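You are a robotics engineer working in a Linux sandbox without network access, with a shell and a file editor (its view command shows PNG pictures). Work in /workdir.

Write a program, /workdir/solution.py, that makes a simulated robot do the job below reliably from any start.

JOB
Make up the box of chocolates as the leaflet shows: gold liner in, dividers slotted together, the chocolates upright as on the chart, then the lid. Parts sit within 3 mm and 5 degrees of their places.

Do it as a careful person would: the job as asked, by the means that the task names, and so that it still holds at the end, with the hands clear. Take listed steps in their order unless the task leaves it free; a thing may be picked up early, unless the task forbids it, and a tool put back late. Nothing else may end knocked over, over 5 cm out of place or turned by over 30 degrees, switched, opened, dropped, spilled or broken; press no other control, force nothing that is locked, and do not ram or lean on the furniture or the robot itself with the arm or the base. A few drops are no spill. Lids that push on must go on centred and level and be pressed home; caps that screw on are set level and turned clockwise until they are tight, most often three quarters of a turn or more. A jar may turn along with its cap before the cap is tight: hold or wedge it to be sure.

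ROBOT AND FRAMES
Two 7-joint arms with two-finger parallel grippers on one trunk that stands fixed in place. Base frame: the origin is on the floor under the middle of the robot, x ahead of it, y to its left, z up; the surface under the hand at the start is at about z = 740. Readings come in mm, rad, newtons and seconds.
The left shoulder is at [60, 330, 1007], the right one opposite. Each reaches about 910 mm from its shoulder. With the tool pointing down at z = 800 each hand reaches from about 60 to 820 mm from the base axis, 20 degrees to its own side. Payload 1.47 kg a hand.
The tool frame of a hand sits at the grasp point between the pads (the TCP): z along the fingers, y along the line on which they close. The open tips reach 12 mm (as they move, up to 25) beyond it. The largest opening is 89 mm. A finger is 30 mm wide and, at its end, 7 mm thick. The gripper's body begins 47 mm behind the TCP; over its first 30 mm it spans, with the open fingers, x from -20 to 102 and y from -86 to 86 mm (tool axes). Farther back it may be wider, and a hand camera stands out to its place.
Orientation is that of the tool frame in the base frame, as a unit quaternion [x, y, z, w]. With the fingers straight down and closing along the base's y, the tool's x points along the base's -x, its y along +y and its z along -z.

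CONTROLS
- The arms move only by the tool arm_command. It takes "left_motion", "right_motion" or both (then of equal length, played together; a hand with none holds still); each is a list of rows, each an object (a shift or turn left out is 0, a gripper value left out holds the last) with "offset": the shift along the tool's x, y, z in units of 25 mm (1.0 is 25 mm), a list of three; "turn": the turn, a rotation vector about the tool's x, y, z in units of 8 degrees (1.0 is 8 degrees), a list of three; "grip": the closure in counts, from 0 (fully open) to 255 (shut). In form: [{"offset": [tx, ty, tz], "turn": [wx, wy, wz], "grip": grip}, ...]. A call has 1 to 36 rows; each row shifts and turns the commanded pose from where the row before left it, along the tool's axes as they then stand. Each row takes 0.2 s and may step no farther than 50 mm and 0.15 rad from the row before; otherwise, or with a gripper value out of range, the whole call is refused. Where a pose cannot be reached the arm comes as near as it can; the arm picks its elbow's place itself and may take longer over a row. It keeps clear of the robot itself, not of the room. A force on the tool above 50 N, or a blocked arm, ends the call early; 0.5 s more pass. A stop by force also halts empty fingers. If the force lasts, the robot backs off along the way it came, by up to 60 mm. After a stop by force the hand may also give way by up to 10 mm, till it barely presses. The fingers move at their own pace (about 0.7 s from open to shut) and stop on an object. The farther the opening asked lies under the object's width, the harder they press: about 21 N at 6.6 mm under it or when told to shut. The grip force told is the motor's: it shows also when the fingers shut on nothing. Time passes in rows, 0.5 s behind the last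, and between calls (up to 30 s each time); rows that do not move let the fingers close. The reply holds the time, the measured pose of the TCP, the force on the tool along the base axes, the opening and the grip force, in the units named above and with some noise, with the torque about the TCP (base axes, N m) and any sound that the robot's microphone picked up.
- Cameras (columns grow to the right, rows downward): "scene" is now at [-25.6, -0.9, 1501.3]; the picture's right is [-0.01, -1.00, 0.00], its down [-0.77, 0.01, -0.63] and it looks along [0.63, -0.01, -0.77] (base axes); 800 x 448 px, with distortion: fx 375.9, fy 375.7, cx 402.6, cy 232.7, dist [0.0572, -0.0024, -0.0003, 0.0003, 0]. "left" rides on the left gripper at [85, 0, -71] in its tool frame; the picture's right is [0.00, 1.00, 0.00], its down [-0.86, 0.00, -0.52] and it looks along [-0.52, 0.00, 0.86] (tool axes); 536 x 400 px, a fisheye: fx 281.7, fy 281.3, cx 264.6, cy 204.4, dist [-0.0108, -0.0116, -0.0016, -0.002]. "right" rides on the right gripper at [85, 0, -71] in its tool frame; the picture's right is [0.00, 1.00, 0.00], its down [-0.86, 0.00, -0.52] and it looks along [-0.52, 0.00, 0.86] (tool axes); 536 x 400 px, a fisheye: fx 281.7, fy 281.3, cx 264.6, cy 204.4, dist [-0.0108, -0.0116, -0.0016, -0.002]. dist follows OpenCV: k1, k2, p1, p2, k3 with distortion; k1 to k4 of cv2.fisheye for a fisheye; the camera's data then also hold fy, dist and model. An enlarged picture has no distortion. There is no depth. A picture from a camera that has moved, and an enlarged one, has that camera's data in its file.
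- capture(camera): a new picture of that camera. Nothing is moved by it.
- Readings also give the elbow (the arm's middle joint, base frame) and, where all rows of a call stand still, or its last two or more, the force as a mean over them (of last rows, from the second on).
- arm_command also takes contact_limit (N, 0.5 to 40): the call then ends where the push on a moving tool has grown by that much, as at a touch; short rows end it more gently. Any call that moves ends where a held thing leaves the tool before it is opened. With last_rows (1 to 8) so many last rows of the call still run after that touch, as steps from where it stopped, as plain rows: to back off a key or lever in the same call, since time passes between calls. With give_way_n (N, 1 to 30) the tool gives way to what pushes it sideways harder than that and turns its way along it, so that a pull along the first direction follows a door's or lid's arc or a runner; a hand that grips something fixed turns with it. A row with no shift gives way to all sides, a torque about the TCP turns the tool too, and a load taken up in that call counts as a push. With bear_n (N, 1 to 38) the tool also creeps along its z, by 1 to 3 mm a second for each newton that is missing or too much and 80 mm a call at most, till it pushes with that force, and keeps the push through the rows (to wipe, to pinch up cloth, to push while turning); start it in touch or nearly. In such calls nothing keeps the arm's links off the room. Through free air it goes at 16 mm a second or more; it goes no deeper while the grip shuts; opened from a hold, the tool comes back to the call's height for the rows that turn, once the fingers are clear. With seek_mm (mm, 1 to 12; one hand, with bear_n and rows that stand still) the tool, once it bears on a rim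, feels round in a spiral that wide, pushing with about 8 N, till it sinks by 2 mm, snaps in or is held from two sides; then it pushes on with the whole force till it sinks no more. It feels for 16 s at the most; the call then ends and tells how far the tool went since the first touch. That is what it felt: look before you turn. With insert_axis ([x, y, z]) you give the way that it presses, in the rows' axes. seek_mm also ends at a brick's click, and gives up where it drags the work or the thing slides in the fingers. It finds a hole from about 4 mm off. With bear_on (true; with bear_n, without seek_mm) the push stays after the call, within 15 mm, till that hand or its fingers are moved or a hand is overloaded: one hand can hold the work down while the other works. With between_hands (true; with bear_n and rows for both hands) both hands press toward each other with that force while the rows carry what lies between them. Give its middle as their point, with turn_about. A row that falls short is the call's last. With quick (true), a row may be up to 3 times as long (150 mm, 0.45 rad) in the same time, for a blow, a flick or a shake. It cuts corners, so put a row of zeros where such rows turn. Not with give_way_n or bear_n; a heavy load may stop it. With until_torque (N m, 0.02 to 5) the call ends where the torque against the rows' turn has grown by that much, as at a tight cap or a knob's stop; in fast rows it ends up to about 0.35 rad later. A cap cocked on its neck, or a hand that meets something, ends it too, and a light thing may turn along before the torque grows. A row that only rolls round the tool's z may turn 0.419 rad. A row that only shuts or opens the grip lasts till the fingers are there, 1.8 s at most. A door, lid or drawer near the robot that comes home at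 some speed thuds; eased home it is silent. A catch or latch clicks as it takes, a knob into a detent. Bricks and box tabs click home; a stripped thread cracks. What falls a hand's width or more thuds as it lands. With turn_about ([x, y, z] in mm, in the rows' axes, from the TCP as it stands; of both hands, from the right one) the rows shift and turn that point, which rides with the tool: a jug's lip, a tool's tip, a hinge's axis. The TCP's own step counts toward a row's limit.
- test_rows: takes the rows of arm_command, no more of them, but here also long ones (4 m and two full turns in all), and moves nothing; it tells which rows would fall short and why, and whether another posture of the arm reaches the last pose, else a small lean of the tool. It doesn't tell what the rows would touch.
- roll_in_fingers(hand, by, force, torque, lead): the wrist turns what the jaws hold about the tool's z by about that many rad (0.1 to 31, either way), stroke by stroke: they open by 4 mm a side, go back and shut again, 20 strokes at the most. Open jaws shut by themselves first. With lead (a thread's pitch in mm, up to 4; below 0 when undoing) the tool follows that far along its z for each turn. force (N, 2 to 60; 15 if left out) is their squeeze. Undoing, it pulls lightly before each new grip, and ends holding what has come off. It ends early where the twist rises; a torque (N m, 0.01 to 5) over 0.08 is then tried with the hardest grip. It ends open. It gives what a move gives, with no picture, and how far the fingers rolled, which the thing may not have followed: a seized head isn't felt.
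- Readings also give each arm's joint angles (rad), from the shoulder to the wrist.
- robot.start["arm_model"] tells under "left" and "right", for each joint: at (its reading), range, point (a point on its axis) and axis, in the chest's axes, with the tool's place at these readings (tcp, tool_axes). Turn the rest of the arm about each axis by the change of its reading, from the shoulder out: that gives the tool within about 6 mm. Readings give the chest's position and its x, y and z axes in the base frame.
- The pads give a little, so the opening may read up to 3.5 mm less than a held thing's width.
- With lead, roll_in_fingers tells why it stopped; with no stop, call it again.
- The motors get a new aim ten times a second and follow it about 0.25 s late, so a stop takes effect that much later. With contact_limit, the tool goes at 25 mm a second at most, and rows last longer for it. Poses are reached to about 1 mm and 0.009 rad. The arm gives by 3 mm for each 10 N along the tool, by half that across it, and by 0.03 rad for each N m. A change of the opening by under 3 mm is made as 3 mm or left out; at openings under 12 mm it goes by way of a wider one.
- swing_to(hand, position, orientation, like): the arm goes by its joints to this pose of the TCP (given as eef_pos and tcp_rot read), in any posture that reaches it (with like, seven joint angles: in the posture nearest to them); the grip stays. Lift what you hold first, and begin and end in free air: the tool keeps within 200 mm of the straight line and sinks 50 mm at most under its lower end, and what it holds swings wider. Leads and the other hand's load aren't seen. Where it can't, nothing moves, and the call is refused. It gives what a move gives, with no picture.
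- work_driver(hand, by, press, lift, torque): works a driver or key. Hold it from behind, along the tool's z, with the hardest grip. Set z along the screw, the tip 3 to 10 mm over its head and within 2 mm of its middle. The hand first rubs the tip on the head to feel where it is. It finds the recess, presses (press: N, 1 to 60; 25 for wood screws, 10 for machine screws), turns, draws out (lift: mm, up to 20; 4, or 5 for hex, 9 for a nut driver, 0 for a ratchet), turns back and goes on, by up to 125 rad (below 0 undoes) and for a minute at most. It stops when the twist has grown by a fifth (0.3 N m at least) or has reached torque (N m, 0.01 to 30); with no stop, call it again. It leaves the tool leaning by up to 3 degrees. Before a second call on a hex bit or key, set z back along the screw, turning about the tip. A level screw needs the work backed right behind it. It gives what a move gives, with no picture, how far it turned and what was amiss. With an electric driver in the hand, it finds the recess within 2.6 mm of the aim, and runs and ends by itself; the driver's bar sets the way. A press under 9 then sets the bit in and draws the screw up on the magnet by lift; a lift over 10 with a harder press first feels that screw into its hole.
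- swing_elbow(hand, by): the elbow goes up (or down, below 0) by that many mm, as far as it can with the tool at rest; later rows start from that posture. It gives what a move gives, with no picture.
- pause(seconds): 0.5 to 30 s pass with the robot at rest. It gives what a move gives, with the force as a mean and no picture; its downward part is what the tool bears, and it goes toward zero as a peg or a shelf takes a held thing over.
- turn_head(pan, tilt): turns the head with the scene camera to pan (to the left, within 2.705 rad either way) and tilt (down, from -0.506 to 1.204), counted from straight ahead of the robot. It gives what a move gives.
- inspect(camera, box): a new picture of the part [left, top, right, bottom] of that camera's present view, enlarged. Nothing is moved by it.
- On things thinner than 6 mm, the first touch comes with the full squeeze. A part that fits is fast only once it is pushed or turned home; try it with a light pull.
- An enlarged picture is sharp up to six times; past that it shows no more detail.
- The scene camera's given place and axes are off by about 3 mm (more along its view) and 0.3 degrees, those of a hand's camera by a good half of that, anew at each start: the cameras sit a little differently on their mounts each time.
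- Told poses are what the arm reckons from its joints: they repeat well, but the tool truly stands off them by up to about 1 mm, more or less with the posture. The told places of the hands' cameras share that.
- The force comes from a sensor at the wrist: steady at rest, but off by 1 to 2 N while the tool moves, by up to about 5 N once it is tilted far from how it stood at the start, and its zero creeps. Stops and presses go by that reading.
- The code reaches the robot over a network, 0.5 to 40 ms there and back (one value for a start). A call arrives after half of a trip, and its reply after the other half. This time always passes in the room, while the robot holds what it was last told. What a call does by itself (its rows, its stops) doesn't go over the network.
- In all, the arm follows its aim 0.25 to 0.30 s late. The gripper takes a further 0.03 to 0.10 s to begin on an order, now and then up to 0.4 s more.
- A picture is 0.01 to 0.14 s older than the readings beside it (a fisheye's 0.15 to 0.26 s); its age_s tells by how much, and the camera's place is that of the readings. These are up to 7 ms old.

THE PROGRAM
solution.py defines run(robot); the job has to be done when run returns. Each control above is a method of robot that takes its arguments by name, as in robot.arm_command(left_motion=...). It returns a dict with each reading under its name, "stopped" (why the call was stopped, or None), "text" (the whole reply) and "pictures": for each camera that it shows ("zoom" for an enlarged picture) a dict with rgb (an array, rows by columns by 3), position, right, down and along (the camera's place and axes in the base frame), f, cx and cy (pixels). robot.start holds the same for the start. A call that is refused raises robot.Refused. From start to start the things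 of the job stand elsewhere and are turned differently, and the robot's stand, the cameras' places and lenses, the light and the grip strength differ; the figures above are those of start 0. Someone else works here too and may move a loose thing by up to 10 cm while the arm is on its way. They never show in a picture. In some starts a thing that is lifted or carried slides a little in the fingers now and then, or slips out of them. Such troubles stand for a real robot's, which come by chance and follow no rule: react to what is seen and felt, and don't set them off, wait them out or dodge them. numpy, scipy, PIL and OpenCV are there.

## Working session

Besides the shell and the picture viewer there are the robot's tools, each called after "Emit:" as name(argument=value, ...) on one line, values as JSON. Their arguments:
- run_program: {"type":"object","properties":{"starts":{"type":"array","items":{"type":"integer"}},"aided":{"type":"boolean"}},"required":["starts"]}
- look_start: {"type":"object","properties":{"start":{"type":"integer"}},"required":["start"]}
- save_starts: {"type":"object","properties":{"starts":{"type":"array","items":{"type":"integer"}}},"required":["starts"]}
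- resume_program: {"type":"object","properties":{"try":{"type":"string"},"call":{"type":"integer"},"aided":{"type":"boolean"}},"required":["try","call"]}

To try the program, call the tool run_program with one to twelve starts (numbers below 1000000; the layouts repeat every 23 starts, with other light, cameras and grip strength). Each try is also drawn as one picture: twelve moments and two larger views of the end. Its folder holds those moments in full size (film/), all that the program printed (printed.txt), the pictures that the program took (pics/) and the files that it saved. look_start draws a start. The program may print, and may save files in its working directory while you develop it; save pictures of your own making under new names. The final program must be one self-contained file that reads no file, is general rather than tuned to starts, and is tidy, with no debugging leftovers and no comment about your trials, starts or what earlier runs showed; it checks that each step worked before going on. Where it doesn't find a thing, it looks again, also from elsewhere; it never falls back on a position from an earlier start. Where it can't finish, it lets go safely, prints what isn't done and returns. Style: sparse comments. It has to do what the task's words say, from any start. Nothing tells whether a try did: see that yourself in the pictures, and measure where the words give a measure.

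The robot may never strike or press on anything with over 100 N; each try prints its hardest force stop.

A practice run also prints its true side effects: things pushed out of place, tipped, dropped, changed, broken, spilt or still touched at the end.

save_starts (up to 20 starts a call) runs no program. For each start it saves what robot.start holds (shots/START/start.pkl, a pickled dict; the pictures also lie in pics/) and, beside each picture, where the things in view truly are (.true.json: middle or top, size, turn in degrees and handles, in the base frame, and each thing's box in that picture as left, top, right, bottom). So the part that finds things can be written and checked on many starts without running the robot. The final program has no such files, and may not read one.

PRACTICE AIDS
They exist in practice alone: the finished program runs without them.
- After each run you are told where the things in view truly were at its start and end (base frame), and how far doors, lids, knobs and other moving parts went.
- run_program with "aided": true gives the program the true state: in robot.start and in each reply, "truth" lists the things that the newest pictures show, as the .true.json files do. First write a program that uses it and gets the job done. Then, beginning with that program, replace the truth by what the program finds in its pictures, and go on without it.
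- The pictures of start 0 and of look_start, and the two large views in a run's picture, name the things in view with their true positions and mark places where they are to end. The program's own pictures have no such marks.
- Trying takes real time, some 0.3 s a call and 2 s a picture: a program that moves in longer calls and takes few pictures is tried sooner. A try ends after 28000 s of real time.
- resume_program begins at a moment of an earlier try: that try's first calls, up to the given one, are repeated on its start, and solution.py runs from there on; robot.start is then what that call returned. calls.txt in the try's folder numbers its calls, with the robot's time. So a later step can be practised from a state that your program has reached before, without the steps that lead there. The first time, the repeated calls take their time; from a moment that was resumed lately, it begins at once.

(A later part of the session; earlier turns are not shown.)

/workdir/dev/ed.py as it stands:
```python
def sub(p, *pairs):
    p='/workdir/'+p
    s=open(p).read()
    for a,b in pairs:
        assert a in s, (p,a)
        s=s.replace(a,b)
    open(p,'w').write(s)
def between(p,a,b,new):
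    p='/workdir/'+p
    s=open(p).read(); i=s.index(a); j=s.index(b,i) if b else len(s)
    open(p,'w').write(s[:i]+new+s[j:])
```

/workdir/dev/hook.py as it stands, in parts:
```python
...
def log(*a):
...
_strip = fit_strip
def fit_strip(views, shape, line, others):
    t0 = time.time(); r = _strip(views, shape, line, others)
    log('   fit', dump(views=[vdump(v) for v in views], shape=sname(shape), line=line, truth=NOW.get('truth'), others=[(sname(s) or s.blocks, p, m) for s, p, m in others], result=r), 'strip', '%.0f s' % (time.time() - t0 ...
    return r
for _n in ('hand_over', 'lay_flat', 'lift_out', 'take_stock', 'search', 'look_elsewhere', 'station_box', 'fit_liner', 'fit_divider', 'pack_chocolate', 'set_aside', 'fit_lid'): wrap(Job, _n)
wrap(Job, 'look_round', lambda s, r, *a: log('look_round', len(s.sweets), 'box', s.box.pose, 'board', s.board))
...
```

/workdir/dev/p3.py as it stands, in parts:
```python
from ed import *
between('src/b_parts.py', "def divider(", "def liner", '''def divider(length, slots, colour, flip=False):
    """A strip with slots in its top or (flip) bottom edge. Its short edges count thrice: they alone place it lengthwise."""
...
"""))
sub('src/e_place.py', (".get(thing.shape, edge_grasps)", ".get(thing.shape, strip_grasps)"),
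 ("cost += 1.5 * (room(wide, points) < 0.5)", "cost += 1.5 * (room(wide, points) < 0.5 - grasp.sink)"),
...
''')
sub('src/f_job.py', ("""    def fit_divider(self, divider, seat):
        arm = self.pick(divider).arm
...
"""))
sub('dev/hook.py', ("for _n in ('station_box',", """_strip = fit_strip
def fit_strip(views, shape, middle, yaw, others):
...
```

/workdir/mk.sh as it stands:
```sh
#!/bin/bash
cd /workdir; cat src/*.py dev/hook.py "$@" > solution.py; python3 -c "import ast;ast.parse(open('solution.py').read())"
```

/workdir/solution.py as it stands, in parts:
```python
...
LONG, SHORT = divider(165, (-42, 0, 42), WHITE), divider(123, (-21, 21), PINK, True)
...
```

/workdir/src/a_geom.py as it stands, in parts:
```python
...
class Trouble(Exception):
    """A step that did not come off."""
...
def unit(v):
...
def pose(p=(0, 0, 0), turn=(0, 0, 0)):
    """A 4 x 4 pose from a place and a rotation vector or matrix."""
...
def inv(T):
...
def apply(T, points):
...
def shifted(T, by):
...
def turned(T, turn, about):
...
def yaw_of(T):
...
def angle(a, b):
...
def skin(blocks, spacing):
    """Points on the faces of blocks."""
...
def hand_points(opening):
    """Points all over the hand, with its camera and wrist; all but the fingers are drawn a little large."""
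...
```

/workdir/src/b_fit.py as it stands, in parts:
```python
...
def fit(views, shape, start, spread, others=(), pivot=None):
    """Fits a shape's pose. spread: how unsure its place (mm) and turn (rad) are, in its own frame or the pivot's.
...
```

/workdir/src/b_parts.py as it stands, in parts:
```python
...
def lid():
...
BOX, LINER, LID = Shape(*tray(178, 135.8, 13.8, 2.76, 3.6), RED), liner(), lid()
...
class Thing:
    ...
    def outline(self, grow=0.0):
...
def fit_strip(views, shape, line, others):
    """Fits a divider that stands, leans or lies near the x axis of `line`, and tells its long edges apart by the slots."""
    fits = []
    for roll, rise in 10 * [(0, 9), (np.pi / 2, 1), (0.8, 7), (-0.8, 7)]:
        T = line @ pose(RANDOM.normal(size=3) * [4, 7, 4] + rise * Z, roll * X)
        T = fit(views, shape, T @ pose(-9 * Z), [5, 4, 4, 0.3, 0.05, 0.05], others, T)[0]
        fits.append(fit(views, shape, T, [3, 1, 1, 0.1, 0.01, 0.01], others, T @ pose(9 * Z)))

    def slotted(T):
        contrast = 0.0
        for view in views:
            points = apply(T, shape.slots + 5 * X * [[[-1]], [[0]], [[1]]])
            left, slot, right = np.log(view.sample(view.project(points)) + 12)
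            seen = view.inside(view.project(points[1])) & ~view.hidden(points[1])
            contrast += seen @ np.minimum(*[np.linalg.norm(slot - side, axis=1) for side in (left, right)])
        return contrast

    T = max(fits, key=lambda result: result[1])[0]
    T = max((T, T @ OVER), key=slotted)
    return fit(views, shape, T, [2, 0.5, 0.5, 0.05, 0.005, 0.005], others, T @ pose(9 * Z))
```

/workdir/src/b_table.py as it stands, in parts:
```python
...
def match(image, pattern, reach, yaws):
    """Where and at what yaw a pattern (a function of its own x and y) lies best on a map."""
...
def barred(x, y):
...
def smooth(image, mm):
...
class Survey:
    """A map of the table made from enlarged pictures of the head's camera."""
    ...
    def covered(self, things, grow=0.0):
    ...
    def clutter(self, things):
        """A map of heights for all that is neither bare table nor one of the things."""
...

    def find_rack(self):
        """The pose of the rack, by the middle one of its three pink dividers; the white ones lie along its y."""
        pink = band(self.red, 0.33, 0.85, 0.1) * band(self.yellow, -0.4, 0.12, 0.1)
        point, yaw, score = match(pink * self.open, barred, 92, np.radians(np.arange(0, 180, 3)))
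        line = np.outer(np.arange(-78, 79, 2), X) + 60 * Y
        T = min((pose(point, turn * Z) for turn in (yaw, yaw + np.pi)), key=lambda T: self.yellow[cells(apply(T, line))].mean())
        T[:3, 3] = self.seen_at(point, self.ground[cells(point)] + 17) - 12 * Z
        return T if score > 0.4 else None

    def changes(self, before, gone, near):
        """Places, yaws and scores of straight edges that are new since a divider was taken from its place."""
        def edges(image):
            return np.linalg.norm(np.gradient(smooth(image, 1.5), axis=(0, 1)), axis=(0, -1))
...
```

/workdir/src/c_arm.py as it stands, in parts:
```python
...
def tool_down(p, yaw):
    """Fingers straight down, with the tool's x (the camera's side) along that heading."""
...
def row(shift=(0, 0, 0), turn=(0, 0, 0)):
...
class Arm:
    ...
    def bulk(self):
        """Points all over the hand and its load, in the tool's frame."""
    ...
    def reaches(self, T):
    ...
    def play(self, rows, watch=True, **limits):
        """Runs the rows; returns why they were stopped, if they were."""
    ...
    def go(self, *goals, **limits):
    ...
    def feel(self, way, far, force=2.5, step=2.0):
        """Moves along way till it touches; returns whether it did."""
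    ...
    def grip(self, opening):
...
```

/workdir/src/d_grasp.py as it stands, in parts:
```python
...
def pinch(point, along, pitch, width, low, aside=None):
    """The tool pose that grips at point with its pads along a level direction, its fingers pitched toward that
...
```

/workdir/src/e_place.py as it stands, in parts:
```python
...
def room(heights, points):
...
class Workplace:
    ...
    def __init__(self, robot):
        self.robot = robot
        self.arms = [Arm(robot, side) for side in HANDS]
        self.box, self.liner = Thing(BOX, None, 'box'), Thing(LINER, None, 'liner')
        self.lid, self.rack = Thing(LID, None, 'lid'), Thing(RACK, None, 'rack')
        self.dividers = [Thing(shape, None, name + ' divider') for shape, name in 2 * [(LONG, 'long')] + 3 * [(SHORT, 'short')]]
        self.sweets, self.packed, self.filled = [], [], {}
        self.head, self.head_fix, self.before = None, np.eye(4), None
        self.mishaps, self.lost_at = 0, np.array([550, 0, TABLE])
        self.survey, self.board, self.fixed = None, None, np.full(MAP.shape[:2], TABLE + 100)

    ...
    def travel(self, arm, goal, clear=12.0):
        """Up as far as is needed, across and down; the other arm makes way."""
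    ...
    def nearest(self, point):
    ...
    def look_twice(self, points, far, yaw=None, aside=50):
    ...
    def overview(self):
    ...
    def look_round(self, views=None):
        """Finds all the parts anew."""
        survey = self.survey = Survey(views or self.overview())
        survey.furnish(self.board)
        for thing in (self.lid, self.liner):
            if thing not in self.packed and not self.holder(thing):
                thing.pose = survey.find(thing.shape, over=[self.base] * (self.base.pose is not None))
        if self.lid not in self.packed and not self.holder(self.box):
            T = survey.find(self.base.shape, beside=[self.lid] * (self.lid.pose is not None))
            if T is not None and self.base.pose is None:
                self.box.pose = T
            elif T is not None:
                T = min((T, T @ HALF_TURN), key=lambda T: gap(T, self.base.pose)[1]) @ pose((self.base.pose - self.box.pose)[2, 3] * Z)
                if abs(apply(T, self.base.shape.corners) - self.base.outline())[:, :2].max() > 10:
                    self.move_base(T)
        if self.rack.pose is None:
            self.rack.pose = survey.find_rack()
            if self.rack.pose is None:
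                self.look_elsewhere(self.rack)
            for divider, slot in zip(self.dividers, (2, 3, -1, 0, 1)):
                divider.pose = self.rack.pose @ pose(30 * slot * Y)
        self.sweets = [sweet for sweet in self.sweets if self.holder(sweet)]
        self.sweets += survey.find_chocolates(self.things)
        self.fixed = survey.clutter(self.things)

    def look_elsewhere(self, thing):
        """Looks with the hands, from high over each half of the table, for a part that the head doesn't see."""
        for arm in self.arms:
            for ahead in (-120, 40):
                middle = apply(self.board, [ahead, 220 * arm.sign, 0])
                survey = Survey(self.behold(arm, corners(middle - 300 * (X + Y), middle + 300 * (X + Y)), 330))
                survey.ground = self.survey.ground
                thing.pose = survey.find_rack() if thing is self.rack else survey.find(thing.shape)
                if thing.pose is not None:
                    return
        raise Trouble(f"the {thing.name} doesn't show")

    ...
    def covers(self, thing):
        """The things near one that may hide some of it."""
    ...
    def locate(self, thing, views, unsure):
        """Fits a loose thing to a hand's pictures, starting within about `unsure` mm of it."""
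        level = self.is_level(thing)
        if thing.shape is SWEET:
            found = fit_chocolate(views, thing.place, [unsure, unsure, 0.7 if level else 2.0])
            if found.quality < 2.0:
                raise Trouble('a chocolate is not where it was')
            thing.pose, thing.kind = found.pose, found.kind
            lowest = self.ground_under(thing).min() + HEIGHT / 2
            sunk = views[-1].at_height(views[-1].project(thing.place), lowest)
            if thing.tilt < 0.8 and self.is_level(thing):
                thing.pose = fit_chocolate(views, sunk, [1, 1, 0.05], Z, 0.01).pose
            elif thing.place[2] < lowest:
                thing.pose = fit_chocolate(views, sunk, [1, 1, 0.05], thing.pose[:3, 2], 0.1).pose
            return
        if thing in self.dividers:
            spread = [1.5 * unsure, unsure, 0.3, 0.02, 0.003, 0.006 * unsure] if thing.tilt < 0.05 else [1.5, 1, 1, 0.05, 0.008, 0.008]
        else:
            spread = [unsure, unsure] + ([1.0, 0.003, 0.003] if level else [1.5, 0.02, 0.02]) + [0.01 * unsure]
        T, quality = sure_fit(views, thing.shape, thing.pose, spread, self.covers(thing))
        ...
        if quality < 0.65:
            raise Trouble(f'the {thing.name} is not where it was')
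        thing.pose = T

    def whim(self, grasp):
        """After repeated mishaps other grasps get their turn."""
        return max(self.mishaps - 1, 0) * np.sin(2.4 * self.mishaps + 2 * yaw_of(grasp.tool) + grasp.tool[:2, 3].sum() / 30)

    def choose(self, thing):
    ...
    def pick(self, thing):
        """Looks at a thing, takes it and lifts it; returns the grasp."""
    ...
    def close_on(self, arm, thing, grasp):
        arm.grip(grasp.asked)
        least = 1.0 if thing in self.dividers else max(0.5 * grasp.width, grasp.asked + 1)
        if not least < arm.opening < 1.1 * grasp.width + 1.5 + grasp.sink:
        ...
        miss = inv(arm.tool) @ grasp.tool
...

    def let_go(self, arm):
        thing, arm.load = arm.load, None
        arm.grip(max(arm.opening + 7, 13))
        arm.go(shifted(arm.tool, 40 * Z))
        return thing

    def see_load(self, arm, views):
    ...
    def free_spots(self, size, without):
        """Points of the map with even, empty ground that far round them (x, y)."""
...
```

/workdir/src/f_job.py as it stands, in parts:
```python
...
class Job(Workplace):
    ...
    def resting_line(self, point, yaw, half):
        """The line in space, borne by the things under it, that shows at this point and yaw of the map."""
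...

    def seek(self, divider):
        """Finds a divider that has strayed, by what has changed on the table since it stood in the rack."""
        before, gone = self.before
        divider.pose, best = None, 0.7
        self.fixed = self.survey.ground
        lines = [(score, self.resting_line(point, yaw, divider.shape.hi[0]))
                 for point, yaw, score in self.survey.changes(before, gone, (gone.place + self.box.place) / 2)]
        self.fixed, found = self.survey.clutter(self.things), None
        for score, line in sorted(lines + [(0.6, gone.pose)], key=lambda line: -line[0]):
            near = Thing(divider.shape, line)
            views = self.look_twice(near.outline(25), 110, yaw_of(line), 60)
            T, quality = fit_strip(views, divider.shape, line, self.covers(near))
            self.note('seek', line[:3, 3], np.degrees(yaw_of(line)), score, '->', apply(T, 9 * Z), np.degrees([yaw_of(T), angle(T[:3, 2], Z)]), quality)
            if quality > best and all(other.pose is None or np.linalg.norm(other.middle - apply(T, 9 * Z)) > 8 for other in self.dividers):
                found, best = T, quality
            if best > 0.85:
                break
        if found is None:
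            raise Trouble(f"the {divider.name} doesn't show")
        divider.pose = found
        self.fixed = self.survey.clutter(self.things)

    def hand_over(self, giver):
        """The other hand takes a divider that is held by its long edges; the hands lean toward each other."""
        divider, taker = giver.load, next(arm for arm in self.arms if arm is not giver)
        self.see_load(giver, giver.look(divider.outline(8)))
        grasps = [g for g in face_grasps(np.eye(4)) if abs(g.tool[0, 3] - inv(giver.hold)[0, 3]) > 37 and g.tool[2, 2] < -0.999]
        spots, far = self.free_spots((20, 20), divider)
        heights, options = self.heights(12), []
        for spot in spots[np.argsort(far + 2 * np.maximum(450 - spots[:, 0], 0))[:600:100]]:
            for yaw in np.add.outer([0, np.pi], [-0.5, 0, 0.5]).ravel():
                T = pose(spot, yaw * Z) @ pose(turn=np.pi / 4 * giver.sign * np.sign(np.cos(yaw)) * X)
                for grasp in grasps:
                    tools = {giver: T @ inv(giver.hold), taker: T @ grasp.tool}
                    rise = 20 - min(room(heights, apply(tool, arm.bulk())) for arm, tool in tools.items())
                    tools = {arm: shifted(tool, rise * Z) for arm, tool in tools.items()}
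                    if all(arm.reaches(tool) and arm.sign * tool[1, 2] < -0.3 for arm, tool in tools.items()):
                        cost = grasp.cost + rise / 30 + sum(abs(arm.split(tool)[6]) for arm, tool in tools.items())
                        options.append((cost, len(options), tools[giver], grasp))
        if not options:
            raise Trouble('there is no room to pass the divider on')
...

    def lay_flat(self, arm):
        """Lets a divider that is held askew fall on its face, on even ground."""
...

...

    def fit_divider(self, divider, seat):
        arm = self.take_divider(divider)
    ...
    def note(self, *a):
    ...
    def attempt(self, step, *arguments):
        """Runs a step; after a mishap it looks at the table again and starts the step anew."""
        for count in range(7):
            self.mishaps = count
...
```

```bash
cd /workdir/dev && python3 - <<'E'
from ed import *
sub('src/b_parts.py',
("def fit_strip(views, shape, line, others):","def fit_strip(views, shape, line, others, taken):"),
('''    """Fits a divider that stands, leans or lies near the x axis of `line`, and tells its long edges apart by the slots."""''',
 '''    """Fits a divider that stands, leans or lies near the x axis of `line`, but not at the places taken by others,
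    and tells its long edges apart by the slots."""'''),
("""        fits.append(fit(views, shape, T, [3, 1, 1, 0.1, 0.01, 0.01], others, T @ pose(9 * Z)))
""","""        T, quality = fit(views, shape, T, [3, 1, 1, 0.1, 0.01, 0.01], others, T @ pose(9 * Z))
        fits.append((T, quality * all(abs(apply(inv(place) @ T, 9 * Z) - 9 * Z)[1:].max() > 4 or angle(T[:3, 0], place[:3, 0]) % 3 > 0.14
                                      for place in taken)))
"""))
sub('src/e_place.py',
("        self.sweets, self.packed, self.filled = [], [], {}\n","        self.sweets, self.packed, self.racked, self.filled = [], [], list(self.dividers), {}\n"),
("""            raise Trouble(f'the {thing.name} is not where it was')
        thing.pose = T
""","""            raise Trouble(f'the {thing.name} is not where it was')
        if thing in self.racked:
            change = turned(pose((T - thing.pose)[:3, 3] * [1, 1, 0]), yaw_of(T @ inv(thing.pose)) * Z, T[:3, 3])
            for other in [self.rack, *self.racked]:
                other.pose = change @ other.pose
        thing.pose = T
"""),
("""        arm.grip(grasp.asked)
        least""","""        self.racked = [divider for divider in self.racked if divider is not thing]
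        arm.grip(grasp.asked)
        least"""))
between('src/f_job.py','    def seek(','    def hand_over(','''    def seek(self, divider):
        """Finds a divider that has strayed, by what has changed on the table since it stood in the rack."""
        before, gone = self.before
        divider.pose, best, found = None, 0.0, None
        self.racked = [other for other in self.racked if other is not divider]
        self.fixed = self.survey.ground
        lines = [(score, self.resting_line(point, yaw, divider.shape.hi[0]))
                 for point, yaw, score in self.survey.changes(before, gone, (gone.place + self.box.place) / 2)]
        self.fixed = self.survey.clutter(self.things)
        taken = [other.pose for other in self.dividers if other is not divider]
        for score, line in sorted(lines + [(0.6, gone.pose)], key=lambda line: -line[0]):
            near = Thing(divider.shape, line)
            views = self.look_twice(near.outline(25), 110, yaw_of(line), 60)
            T, quality = fit_strip(views, divider.shape, line, self.covers(near), taken)
            self.note('seek', line[:3, 3], np.degrees(yaw_of(line)), score, '->', apply(T, 9 * Z), np.degrees([yaw_of(T), angle(T[:3, 2], Z)]), quality)
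            if quality > 0.7 and quality + score / 3 > best:
                found, best = (T, views), quality + score / 3
            if quality > 0.85:
                break
        if found is None:
            raise Trouble(f"the {divider.name} doesn't show")
        if self.lid.pose is not None:
            T, quality = fit(found[1], LID, self.lid.pose, [2, 2, 0.5, 0.003, 0.003, 0.015], self.covers(self.lid))
            self.lid.pose = T if quality > 0.75 else self.lid.pose
        divider.pose = found[0]
        self.fixed = self.survey.clutter(self.things)

    def drag(self, divider):
        """Where the fingers have no room beside a lying divider, they press on it and slide it; returns whether they did."""
        bare, tight, wide = (self.heights(margin, [divider]) for margin in (0, 2, 2 if self.mishaps < 4 else 6))
        along, middle = unit(divider.pose[:3, 0] * [1, 1, 0]), divider.middle
        body, spots = apply(divider.pose, skin(divider.shape.blocks, 4.0)), middle + np.outer([0, -25, 25, -50, 50], divider.pose[:3, 0])
        shifts = [a * along + b * np.cross(Z, along) for a in (0, -30, 30, -60, 60) for b in (0, -8, 8, -16, 16, -30, 30)]
        arm, least = self.nearest(middle), min(room(bare, body), 0) - 1.5
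        for shift in sorted(shifts, key=np.linalg.norm):
            hands = [apply(pinch(spot + shift, side * along, 0, 18, 0), hand_points(24)) for spot in spots for side in (-1, 1)]
            if max(room(wide, hand) for hand in hands) < -2.3 or min(room(bare, body + shift * share) for share in (0.5, 1)) < least:
                continue
            if not shift.any():
                return False
            for T in [pinch(spot + 2 * unit(shift), side * along, 0, 0, -1) for spot in spots for side in (-1, 1)]:
                if arm.reaches(T) and min(room(tight, apply(shifted(T, shift * share), hand_points(0))) for share in (0, 1)) > -1:
                    self.note('drag', shift)
                    arm.grip(0)
                    self.travel(arm, shifted(T, 14 * Z), 5.0)
                    arm.feel(-Z, 19)
                    arm.play([row()] * 3 + [row(shift @ arm.tool[:3, :3] / 16)] * 16 + [row()], bear_n=4)
                    arm.go(shifted(arm.tool, 30 * Z))
                    return True
        return False

''')
between('src/f_job.py','    def lay_flat(','    def fit_divider(','''    def lay_down(self, arm):
        """Sets a divider that is held askew on even ground: on its edge if it is the right way up, else to fall flat."""
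        divider = arm.load
        spots, far = self.free_spots((36, 96), divider)
        heights = self.heights(8)
        level = pose(turn=0.55 * (divider.tilt > 1.5) * X) @ pose(turn=np.arctan(arm.hold[2, 0] / arm.hold[0, 0]) * Y)
        for spot in spots[np.argsort(far + 2 * np.maximum(400 - spots[:, 0], 0))[::10]]:
            for yaw in (-np.pi / 2, np.pi / 2):
                T = tool_down([0, 0, 0], yaw) @ level
                T = shifted(T, spot - apply(T @ arm.hold, 9 * Z))
                rise = 12 - room(heights, apply(T, arm.bulk()))
                if rise < 34 and arm.reaches(shifted(T, rise * Z)):
                    self.travel(arm, shifted(T, rise * Z))
                    arm.feel(-Z, 22)
                    return self.let_go(arm, 30 if divider.tilt > 1.5 else 13)
        raise Trouble('there is no room to lay the divider down')

    def take_divider(self, divider):
        """Returns the arm that holds the divider upright by its top edge."""
        if self.before is None:
            self.before = Survey(self.overview()), Thing(divider.shape, divider.pose)
        elif not any(arm.load for arm in self.arms):
            self.seek(divider)
            if abs(divider.pose[2, 2]) < 0.4 and self.drag(divider):
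                raise Trouble(f'there was no room to take the {divider.name}')
        grasp = self.pick(divider)
        if grasp.turn is None:
            return grasp.arm
        if grasp.arm.opening > 15.5:
            return self.hand_over(grasp.arm)
        self.lay_down(grasp.arm)
        raise Trouble(f'the {divider.name} was askew in the fingers')

''')
sub('src/e_place.py',("""    def let_go(self, arm):
        thing, arm.load = arm.load, None
        arm.grip(max(arm.opening + 7, 13))
        arm.go(shifted(arm.tool, 40 * Z))
        return thing
""","""    def let_go(self, arm, opening=13):
        arm.load = None
        arm.grip(max(arm.opening + 7, opening))
        arm.go(shifted(arm.tool, 40 * Z))
"""))
sub('src/f_job.py',("for count in range(7):","for count in range(10):"))
sub('dev/hook.py',("def fit_strip(views, shape, line, others):\n    t0 = time.time(); r = _strip(views, shape, line, others)","def fit_strip(views, shape, line, others, taken):\n    t0 = time.time(); r = _strip(views, shape, line, others, taken)"),
("line=line, truth","line=line, taken=taken, truth"),("'lay_flat'","'lay_down'"))
print('ok')
E
grep -n "let_go(" ../src/*.py
```

```text
ok
../src/e_place.py:303:    def let_go(self, arm, opening=13):
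../src/f_job.py:37:        self.let_go(arm)
../src/f_job.py:105:        self.let_go(arm)
../src/f_job.py:226:                    return self.let_go(arm, 30 if divider.tilt > 1.5 else 13)
../src/f_job.py:250:        self.let_go(arm)
../src/f_job.py:285:        self.let_go(arm)
../src/f_job.py:386:                    self.let_go(arm)
../src/f_job.py:398:        self.let_go(arm)
../src/f_job.py:449:            self.let_go(arm)
```

```bash
cd /workdir && sed -n 1,94p src/b_table.py
```

```text
# ---------------------------------------------------------------- the table, seen from the head

def band(value, lo, hi, soft=0.06):
    return np.clip(np.minimum(value - lo, hi - value) / soft + 0.5, 0, 1)


def match(image, pattern, reach, yaws):
    """Where and at what yaw a pattern (a function of its own x and y) lies best on a map."""
    image = cv2.resize(np.float32(image), None, fx=0.5, fy=0.5, interpolation=cv2.INTER_AREA)
    u, v = np.mgrid[-reach:reach + 1:4, -reach:reach + 1:4]
    best = (-np.inf,)
    for yaw in yaws:
        kernel = np.float32(pattern(u * np.cos(yaw) + v * np.sin(yaw), v * np.cos(yaw) - u * np.sin(yaw)))
        response = cv2.filter2D(image, -1, kernel / np.maximum(kernel, 0).sum(), borderType=cv2.BORDER_CONSTANT)
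        i, j = np.unravel_index(response.argmax(), response.shape)
        best = max(best, (response[i, j], i, j, yaw))
    return MAP[2 * best[1], 2 * best[2]] + [1, 1, 0], best[3], best[0]


def oblong(length, width, border):
    def pattern(x, y):
        beyond = np.maximum(abs(x) - length / 2, abs(y) - width / 2)
        return np.where(beyond < 0, 1.0, -1.5 * (beyond < border))
    return pattern


def ribboned(x, y):
    return np.where(np.minimum(abs(x), abs(y)) < 4.5, -5.0, 1.0) * (abs(x) < 88) * (abs(y) < 66)


def barred(x, y):
    return np.cos(y * np.pi / 15) * (abs(x) < 60) * (abs(y) < 53) - 0.3 * (abs(abs(y) - 60) < 6) * (abs(x) < 60)


def smooth(image, mm):
    return cv2.GaussianBlur(np.float32(image), (0, 0), mm / CELL)


class Survey:
    """A map of the table made from enlarged pictures of the head's camera."""

    def __init__(self, views):
        self.views, self.eye = views, views[0].place
        self.rgb, best = np.zeros(MAP.shape, np.float32), np.zeros(MAP.shape[:2])
        for view in views:
            uv = view.project(MAP)
            margin = np.minimum(uv, view.size - 1 - uv).min(-1)
            rgb, shared = view.sample(uv, cv2.GaussianBlur(view.rgb, (0, 0), 1.0)), (margin > 0) & (best > 0)
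            if shared.sum() > 100:
                rgb *= np.median((self.rgb[shared] + 1) / (rgb[shared] + 1), 0)
            self.rgb[margin > best], best = rgb[margin > best], np.maximum(best, margin)
        self.colours = hues(self.rgb)
        self.colours -= np.median(self.colours[(best > 0) & (abs(self.colours[..., :2]).max(-1) < 0.25)], 0)
        self.red, self.yellow, self.light = np.moveaxis(self.colours, -1, 0)
        self.grey = band(self.red, -0.17, 0.11) * band(self.yellow, -0.25, 0.19)
        self.open = best > 12

    def seen_at(self, point, z):
        """The place of something at height z that shows at this point of the map."""
        return self.eye + (point - self.eye) * (z - self.eye[2]) / (point[2] - self.eye[2])

    def on_map(self, point):
        return self.seen_at(point, MAP[0, 0, 2])

    def covered(self, things, grow=0.0):
        mask = np.zeros(MAP[::2, ::2].shape[:2], bool)
        for thing in things:
            outline = apply(thing.pose, corners(thing.shape.lo - grow, thing.shape.hi + grow))
            outline = self.eye + (outline - self.eye) * (MAP[0, 0, 2] - self.eye[2]) / (outline[:, 2:] - self.eye[2])
            outline = np.int32(np.rint((outline[:, 1::-1] - MAP[0, 0, 1::-1]) / CELL / 2))
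            mask |= cv2.fillConvexPoly(np.zeros(mask.shape, np.uint8), cv2.convexHull(outline), 1) > 0
        return mask.repeat(2, 0).repeat(2, 1)

    def find_board(self):
        wood = band(self.red, 0.09, 0.36) * band(self.yellow, 0.17, 0.55)
        point, yaw, score = match(wood - self.grey, oblong(344, 860, 24), 520, np.radians(np.arange(-9, 10, 1.5)))
        if score < 0.5:
            raise Trouble("the wooden board doesn't show")
        T = pose(self.seen_at(point, TABLE + 6) - 6 * Z, yaw * Z)
        return fit(self.views, BOARD, T, [4, 4, 4, 0.005, 0.005, 0.01])[0]

    def furnish(self, board):
        """Adds the board, the chart on it and the leaflet that leans behind it."""
        self.board, self.leaflet = Thing(BOARD, board), Thing(LEAFLET, board @ pose(184 * X, 0.58 * Y))
        self.ground = np.maximum(self.board.top(), TABLE)
        paper = self.grey * ndimage.binary_erosion(self.covered([self.board]), iterations=4)
        point, yaw, score = match(paper, oblong(*(CHART.hi - CHART.lo)[:2], 10), 128, np.radians(np.arange(0, 180, 3)))
        if score > 0.3:
            self.ground = np.maximum(self.ground, Thing(CHART, pose(self.seen_at(point, TABLE + 10), yaw * Z)).top())
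        self.open &= ~self.covered([Thing(LEAFLET, self.leaflet.pose @ pose(35 * Z))])

    def clutter(self, things):
```

```bash
cd /workdir/dev && python3 - <<'E'
from ed import *
between('src/b_table.py','def barred(','def smooth(','''def barred(count):
    def pattern(x, y):
        bars = np.cos((y / 15 + count - 1) * np.pi) * (abs(y) < 15 * count + 8)
        return (bars - 0.3 * (abs(abs(y) - 15 * count - 15) < 6)) * (abs(x) < 60)
    return pattern


''')
sub('src/b_table.py',('''    def find_rack(self):
        """The pose of the rack, by the middle one of its three pink dividers; the white ones lie along its y."""
''','''    def find_rack(self, count=3, beside=()):
        """The pose amid the so many pink dividers in the rack; the white ones lie along its y."""
'''),("match(pink * self.open, barred, 92,","match(pink * self.open * ~self.covered(beside), barred(count), 92,"))
sub('src/e_place.py',("""        if self.rack.pose is None:
            self.rack.pose = survey.find_rack()
            if self.rack.pose is None:
                self.look_elsewhere(self.rack)
            for divider, slot in zip(self.dividers, (2, 3, -1, 0, 1)):
                divider.pose = self.rack.pose @ pose(30 * slot * Y)
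""","""        if self.rack.pose is None:
            self.find_rack()
"""),
("""    def look_elsewhere(self, thing):""","""    def find_rack(self):
        pink = [divider for divider in self.racked if divider.shape is SHORT]
        T = self.survey.find_rack(len(pink), self.packed)
        if self.rack.pose is None and T is None:
            self.look_elsewhere(self.rack)
        elif self.rack.pose is None or T is not None and np.linalg.norm(T[:3, 3] - np.mean([d.place for d in pink], 0)) > 10:
            self.rack.pose = T @ pose(15 * (len(pink) - 3) * Y)
        for divider, slot in zip(self.dividers, (2, 3, -1, 0, 1)):
            if divider in self.racked:
                divider.pose = self.rack.pose @ pose(30 * slot * Y)

    def look_elsewhere(self, thing):"""))
sub('src/f_job.py',("""        elif not any(arm.load for arm in self.arms):
            self.seek(divider)
""","""        elif divider in self.racked and self.mishaps < 3:
            self.find_rack()
        elif not any(arm.load for arm in self.arms):
            self.seek(divider)
"""))
print('ok')
E
cd .. && ./mk.sh && python3 -m pyflakes solution.py 2>/dev/null | head
```

```text
ok
```

Emit:
run_program(starts=[109,117,118,120,121,122])

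```text
start 109: the program ran to its end; ended at 1112 s after 778 calls; force stops 0; side effects: none; picture: runs/036_start109/film.png
truly, at the start (base frame, mm): red box bottom middle [603.0, 21.0, 754.0], turned -26.0 degrees; gold liner middle [787.0, 280.0, 758.0], turned -90.0 degrees; long divider middle [670.0, -230.0, 762.0], turned -90.0 degrees; long divider middle [700.0, -230.0, 762.0], turned -90.0 degrees; short divider middle [580.0, -230.0, 762.0], turned -90.0 degrees; short divider middle [610.0, -230.0, 762.0], turned -90.0 degrees; short divider middle [640.0, -230.0, 762.0], turned -90.0 degrees; raspberry chocolate middle [564.0, 150.0, 758.0], turned 90.0 degrees; white chocolate middle [546.0, 320.0, 758.0], turned -65.0 degrees; green tea chocolate middle [534.0, 250.0, 758.0], turned 131.0 degrees; dark chocolate middle [551.0, 450.0, 758.0], turned -169.0 degrees; gold foil chocolate middle [612.0, 270.0, 758.0], turned 154.0 degrees; strawberry chocolate middle [538.0, 381.0, 758.0], turned 86.0 degrees; strawberry chocolate middle [640.0, 326.0, 758.0], turned -85.0 degrees; gold foil chocolate middle [780.0, -87.0, 758.0], turned 46.0 degrees; dark chocolate middle [768.0, 414.0, 758.0], turned 155.0 degrees
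truly, at the end (base frame, mm): red box bottom middle [435.0, -79.0, 746.0], turned -90.0 degrees; gold liner middle [435.0, -79.0, 753.0], turned -90.0 degrees; long divider middle [455.0, -79.0, 755.0], turned -90.0 degrees; long divider middle [413.0, -79.0, 755.0], turned -90.0 degrees; short divider middle [435.0, -79.0, 755.0], turned -180.0 degrees; short divider middle [435.0, -122.0, 755.0], turned -180.0 degrees; short divider middle [434.0, -37.0, 755.0], turned -180.0 degrees; raspberry chocolate middle [476.0, -17.0, 756.0], turned 65.0 degrees; white chocolate middle [393.0, -100.0, 756.0], turned -114.0 degrees; green tea chocolate middle [476.0, -100.0, 756.0], turned 105.0 degrees; dark chocolate middle [392.0, -16.0, 756.0], turned 173.0 degrees; gold foil chocolate middle [435.0, -142.0, 756.0], turned 108.0 degrees; strawberry chocolate middle [434.0, -101.0, 756.0], turned 30.0 degrees; strawberry chocolate middle [435.0, -58.0, 756.0], turned -131.0 degrees; dark chocolate middle [476.0, -141.0, 756.0], turned 139.0 degrees; green tea chocolate middle [393.0, -58.0, 756.0], turned -105.0 degrees

start 117: the program ran to its end; ended at 1033 s after 780 calls; force stops 0; side effects: none; picture: runs/036_start117/film.png
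truly, at the start (base frame, mm): red box bottom middle [554.0, -30.0, 753.0], turned 91.0 degrees; gold liner middle [905.0, 249.0, 758.0], turned 94.0 degrees; long divider middle [720.0, -330.0, 762.0], turned -90.0 degrees; long divider middle [750.0, -330.0, 762.0], turned -90.0 degrees; short divider middle [630.0, -330.0, 762.0], turned -90.0 degrees; short divider middle [660.0, -330.0, 762.0], turned -90.0 degrees; short divider middle [690.0, -330.0, 762.0], turned -90.0 degrees; raspberry chocolate middle [665.0, -69.0, 758.0], turned 51.0 degrees; white chocolate middle [579.0, 204.0, 758.0], turned 103.0 degrees; green tea chocolate middle [613.0, 99.0, 758.0], turned -65.0 degrees; dark chocolate middle [601.0, 347.0, 758.0], turned 50.0 degrees; gold foil chocolate middle [685.0, 83.0, 758.0], turned -73.0 degrees; strawberry chocolate middle [626.0, 266.0, 758.0], turned 140.0 degrees; strawberry chocolate middle [678.0, 278.0, 758.0], turned 105.0 degrees; gold foil chocolate middle [795.0, -177.0, 759.0], turned 157.0 degrees; dark chocolate middle [786.0, 298.0, 758.0], turned -40.0 degrees
truly, at the end (base frame, mm): red box bottom middle [451.0, -119.0, 746.0], turned 90.0 degrees; gold liner middle [451.0, -119.0, 753.0], turned 90.0 degrees; long divider middle [472.0, -119.0, 755.0], turned 90.0 degrees; long divider middle [430.0, -119.0, 755.0], turned 90.0 degrees; short divider middle [451.0, -119.0, 755.0], turned 0.0 degrees; short divider middle [451.0, -162.0, 755.0], turned 0.0 degrees; short divider middle [451.0, -77.0, 755.0], turned 0.0 degrees; raspberry chocolate middle [493.0, -57.0, 756.0], turned 59.0 degrees; white chocolate middle [493.0, -98.0, 756.0], turned 89.0 degrees; green tea chocolate middle [493.0, -141.0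, 756.0], turned -87.0 degrees; dark chocolate middle [409.0, -56.0, 756.0], turned 51.0 degrees; gold foil chocolate middle [450.0, -56.0, 756.0], turned -93.0 degrees; strawberry chocolate middle [451.0, -97.0, 756.0], turned 102.0 degrees; strawberry chocolate middle [451.0, -140.0, 756.0], turned 54.0 degrees; dark chocolate middle [493.0, -182.0, 756.0], turned -91.0 degrees; green tea chocolate middle [408.0, -98.0, 756.0], turned -52.0 degrees

start 118: the program ran to its end; ended at 743 s after 600 calls; force stops 0; side effects: none; picture: runs/036_start118/film.png
truly, at the start (base frame, mm): red box bottom middle [585.0, -70.0, 754.0], turned -90.0 degrees; gold liner middle [737.0, 180.0, 758.0], turned -90.0 degrees; long divider middle [620.0, -330.0, 762.0], turned -90.0 degrees; long divider middle [650.0, -330.0, 762.0], turned -90.0 degrees; short divider middle [530.0, -330.0, 762.0], turned -90.0 degrees; short divider middle [560.0, -330.0, 762.0], turned -90.0 degrees; short divider middle [590.0, -330.0, 762.0], turned -90.0 degrees; raspberry chocolate middle [423.0, 12.0, 753.0], turned 136.0 degrees; white chocolate middle [381.0, 217.0, 750.0], turned -146.0 degrees; green tea chocolate middle [513.0, 155.0, 758.0], turned -133.0 degrees; dark chocolate middle [560.0, 325.0, 758.0], turned -90.0 degrees; gold foil chocolate middle [390.0, 22.0, 750.0], turned -47.0 degrees; strawberry chocolate middle [569.0, 177.0, 758.0], turned -4.0 degrees; strawberry chocolate middle [631.0, 293.0, 758.0], turned -100.0 degrees; gold foil chocolate middle [737.0, -116.0, 760.0], turned -93.0 degrees; dark chocolate middle [691.0, 332.0, 758.0], turned 69.0 degrees
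truly, at the end (base frame, mm): red box bottom middle [566.0, 0.0, 754.0], turned -90.0 degrees; gold liner middle [567.0, 0.0, 761.0], turned -90.0 degrees; long divider middle [588.0, -1.0, 763.0], turned -90.0 degrees; long divider middle [546.0, -1.0, 763.0], turned -90.0 degrees; short divider middle [567.0, 0.0, 763.0], turned 180.0 degrees; short divider middle [566.0, -42.0, 763.0], turned 180.0 degrees; short divider middle [566.0, 41.0, 763.0], turned -180.0 degrees; raspberry chocolate middle [525.0, -64.0, 764.0], turned -72.0 degrees; white chocolate middle [525.0, -22.0, 764.0], turned -162.0 degrees; green tea chocolate middle [608.0, -22.0, 764.0], turned -147.0 degrees; dark chocolate middle [524.0, 63.0, 764.0], turned -119.0 degrees; gold foil chocolate middle [567.0, 63.0, 764.0], turned -32.0 degrees; strawberry chocolate middle [567.0, 21.0, 764.0], turned -20.0 degrees; strawberry chocolate middle [567.0, -21.0, 764.0], turned -133.0 degrees; dark chocolate middle [608.0, -63.0, 764.0], turned 34.0 degrees; green tea chocolate middle [524.0, 20.0, 764.0], turned -89.0 degrees

start 120: the program ran to its end; ended at 965 s after 665 calls; force stops 0; side effects: none; picture: runs/036_start120/film.png
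truly, at the start (base frame, mm): red box bottom middle [581.0, 76.0, 754.0], turned 159.0 degrees; gold liner middle [787.0, 330.0, 758.0], turned -90.0 degrees; long divider middle [670.0, -180.0, 762.0], turned -90.0 degrees; long divider middle [700.0, -180.0, 762.0], turned -90.0 degrees; short divider middle [580.0, -180.0, 762.0], turned -90.0 degrees; short divider middle [610.0, -180.0, 762.0], turned -90.0 degrees; short divider middle [640.0, -180.0, 762.0], turned -90.0 degrees; raspberry chocolate middle [590.0, 312.0, 758.0], turned 116.0 degrees; white chocolate middle [637.0, 419.0, 758.0], turned 3.0 degrees; green tea chocolate middle [485.0, 275.0, 750.0], turned -36.0 degrees; dark chocolate middle [580.0, 496.0, 758.0], turned -60.0 degrees; gold foil chocolate middle [613.0, 249.0, 758.0], turned -50.0 degrees; strawberry chocolate middle [631.0, 362.0, 758.0], turned 100.0 degrees; strawberry chocolate middle [513.0, 350.0, 754.0], turned 99.0 degrees; gold foil chocolate middle [723.0, 34.0, 760.0], turned -47.0 degrees; dark chocolate middle [824.0, 449.0, 758.0], turned 157.0 degrees
truly, at the end (base frame, mm): red box bottom middle [434.0, 0.0, 746.0], turned 90.0 degrees; gold liner middle [433.0, -1.0, 753.0], turned 90.0 degrees; long divider middle [412.0, -1.0, 755.0], turned -90.0 degrees; long divider middle [454.0, -1.0, 755.0], turned -90.0 degrees; short divider middle [433.0, -1.0, 755.0], turned -180.0 degrees; short divider middle [433.0, 41.0, 755.0], turned -180.0 degrees; short divider middle [434.0, -43.0, 755.0], turned -180.0 degrees; raspberry chocolate middle [475.0, 62.0, 756.0], turned 84.0 degrees; white chocolate middle [637.0, 419.0, 758.0], turned 4.0 degrees; green tea chocolate middle [391.0, 20.0, 756.0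], turned 175.0 degrees; dark chocolate middle [580.0, 496.0, 758.0], turned -60.0 degrees; gold foil chocolate middle [433.0, 63.0, 756.0], turned -80.0 degrees; strawberry chocolate middle [631.0, 362.0, 758.0], turned 100.0 degrees; strawberry chocolate middle [433.0, 20.0, 756.0], turned 65.0 degrees; gold foil chocolate middle [433.0, -64.0, 756.0], turned -46.0 degrees; dark chocolate middle [824.0, 449.0, 758.0], turned 157.0 degrees

start 121: the program ran to its end; ended at 907 s after 687 calls; force stops 0; side effects: none; picture: runs/036_start121/film.png
truly, at the start (base frame, mm): red box bottom middle [590.0, -1.0, 754.0], turned -12.0 degrees; gold liner middle [787.0, 280.0, 758.0], turned -90.0 degrees; long divider middle [670.0, -230.0, 762.0], turned -90.0 degrees; long divider middle [700.0, -230.0, 762.0], turned -90.0 degrees; short divider middle [580.0, -230.0, 762.0], turned -90.0 degrees; short divider middle [610.0, -230.0, 762.0], turned -90.0 degrees; short divider middle [640.0, -230.0, 762.0], turned -90.0 degrees; raspberry chocolate middle [649.0, 266.0, 758.0], turned -11.0 degrees; white chocolate middle [571.0, 345.0, 758.0], turned -140.0 degrees; green tea chocolate middle [432.0, 100.0, 750.0], turned 65.0 degrees; dark chocolate middle [566.0, 457.0, 758.0], turned 3.0 degrees; gold foil chocolate middle [580.0, 155.0, 758.0], turned -15.0 degrees; strawberry chocolate middle [658.0, 372.0, 758.0], turned 57.0 degrees; strawberry chocolate middle [559.0, 292.0, 758.0], turned -164.0 degrees; gold foil chocolate middle [795.0, 120.0, 760.0], turned 79.0 degrees; dark chocolate middle [753.0, 442.0, 758.0], turned -27.0 degrees
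truly, at the end (base frame, mm): red box bottom middle [435.0, -25.0, 746.0], turned -89.0 degrees; gold liner middle [435.0, -25.0, 753.0], turned -89.0 degrees; long divider middle [456.0, -24.0, 755.0], turned -89.0 degrees; long divider middle [414.0, -25.0, 755.0], turned -89.0 degrees; short divider middle [435.0, -24.0, 755.0], turned -179.0 degrees; short divider middle [436.0, -67.0, 755.0], turned -180.0 degrees; short divider middle [435.0, 17.0, 755.0], turned -179.0 degrees; raspberry chocolate middle [394.0, -87.0, 756.0], turned -55.0 degrees; white chocolate middle [477.0, -3.0, 756.0], turned 177.0 degrees; green tea chocolate middle [393.0, -4.0, 756.0], turned 57.0 degrees; dark chocolate middle [393.0, 38.0, 756.0], turned -50.0 degrees; gold foil chocolate middle [434.0, 39.0, 756.0], turned -34.0 degrees; strawberry chocolate middle [435.0, -45.0, 756.0], turned 7.0 degrees; strawberry chocolate middle [436.0, -3.0, 756.0], turned 154.0 degrees; dark chocolate middle [477.0, -88.0, 756.0], turned -80.0 degrees; green tea chocolate middle [477.0, -45.0, 756.0], turned 62.0 degrees

start 122: the program ran to its end; ended at 1217 s after 855 calls; force stops 0; side effects: none; picture: runs/036_start122/film.png
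truly, at the start (base frame, mm): red box bottom middle [635.0, -20.0, 754.0], turned -90.0 degrees; gold liner middle [787.0, 230.0, 758.0], turned -90.0 degrees; long divider middle [670.0, -280.0, 762.0], turned -90.0 degrees; long divider middle [700.0, -280.0, 762.0], turned -90.0 degrees; short divider middle [580.0, -280.0, 762.0], turned -90.0 degrees; short divider middle [610.0, -280.0, 762.0], turned -90.0 degrees; short divider middle [640.0, -280.0, 762.0], turned -90.0 degrees; raspberry chocolate middle [592.0, 192.0, 758.0], turned -58.0 degrees; white chocolate middle [666.0, 286.0, 758.0], turned 162.0 degrees; green tea chocolate middle [538.0, 147.0, 758.0], turned 71.0 degrees; dark chocolate middle [620.0, 389.0, 758.0], turned -17.0 degrees; gold foil chocolate middle [491.0, -4.0, 750.0], turned -7.0 degrees; strawberry chocolate middle [675.0, 349.0, 758.0], turned 132.0 degrees; strawberry chocolate middle [552.0, 357.0, 758.0], turned -1.0 degrees; gold foil chocolate middle [769.0, -100.0, 760.0], turned 143.0 degrees; dark chocolate middle [727.0, 349.0, 758.0], turned 120.0 degrees
truly, at the end (base frame, mm): red box bottom middle [386.0, 0.0, 746.0], turned -90.0 degrees; gold liner middle [385.0, 0.0, 753.0], turned -90.0 degrees; long divider middle [406.0, 1.0, 755.0], turned -90.0 degrees; long divider middle [365.0, 1.0, 755.0], turned -90.0 degrees; short divider middle [386.0, 1.0, 755.0], turned -180.0 degrees; short divider middle [386.0, -41.0, 755.0], turned -180.0 degrees; short divider middle [386.0, 43.0, 755.0], turned -180.0 degrees; raspberry chocolate middle [428.0, 63.0, 756.0], turned -78.0 degrees; white chocolate middle [343.0, -21.0, 756.0], turned 126.0 degrees; green tea chocolate middle [344.0, 21.0, 756.0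], turned 39.0 degrees; dark chocolate middle [343.0, 63.0, 756.0], turned -62.0 degrees; gold foil chocolate middle [386.0, -62.0, 756.0], turned -13.0 degrees; strawberry chocolate middle [385.0, -20.0, 756.0], turned 83.0 degrees; strawberry chocolate middle [386.0, 21.0, 756.0], turned -49.0 degrees; gold foil chocolate middle [386.0, 63.0, 756.0], turned 165.0 degrees; dark chocolate middle [427.0, -62.0, 756.0], turned 77.0 degrees
```

```bash
cd /workdir; cat > dev/sm.sh <<'E'
#!/bin/bash
# sm.sh RUNPREFIX : summary
for d in /workdir/runs/$1*; do echo "== ${d##*/} lowered $(grep -c lowered $d/log.txt) aside $(grep -c set_aside $d/log.txt) $(tail -1 $d/log.txt)"; grep "TROUBLE\|Error\|made up\|Not done\|DROP\|  drag\|hand_over$\|lay_down\|lift_out\|search$\|look_elsewhere" $d/log.txt | cut -c1-110; done
E
chmod +x dev/sm.sh; dev/sm.sh 036
```

```text
== 036_start109 lowered 7 aside 6  1112 end, real 873 s
   54   TROUBLE the box slipped in the fingers
  718   TROUBLE the chocolate slipped in the fingers
  802   TROUBLE a chocolate is not where it was
  859   TROUBLE a chocolate is not where it was
  959 search
The box is made up.
== 036_start117 lowered 10 aside 7  1033 end, real 795 s
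  269   TROUBLE the short divider doesn't sit right
  828   TROUBLE the chocolate slipped in the fingers
The box is made up.
== 036_start118 lowered 7 aside 3   743 end, real 599 s
The box is made up.
== 036_start120 lowered 6 aside 4   965 end, real 782 s
  394   TROUBLE the left arm fell short
  428   TROUBLE the left arm fell short
  459   TROUBLE the left arm fell short
  542   TROUBLE the left arm fell short
  573   TROUBLE the left arm fell short
  604   TROUBLE the left arm fell short
  659   TROUBLE the left arm fell short
  762   TROUBLE the left arm fell short
  794   TROUBLE the left arm fell short
  876   TROUBLE the left arm fell short
  909   TROUBLE the left arm fell short
  965   TROUBLE the left arm fell short
    self.note('TROUBLE', trouble)
    if NOW['troubles'] > NOW.get('limit', 11): raise RuntimeError('too many troubles')
RuntimeError: too many troubles
== 036_start121 lowered 8 aside 3   907 end, real 709 s
   52   TROUBLE the box is not in the fingers
  295   TROUBLE the short divider slipped in the fingers
The box is made up.
== 036_start122 lowered 7 aside 5  1217 end, real 891 s
   86   TROUBLE the liner slipped in the fingers
  363   TROUBLE the fingers met something at the chocolate
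  420   TROUBLE a chocolate is not where it was
  460   TROUBLE the chocolate slipped in the fingers
  534   TROUBLE a chocolate is not where it was
  598   TROUBLE a chocolate is not where it was
 1012   TROUBLE the chocolate slipped in the fingers
The box is made up.
```

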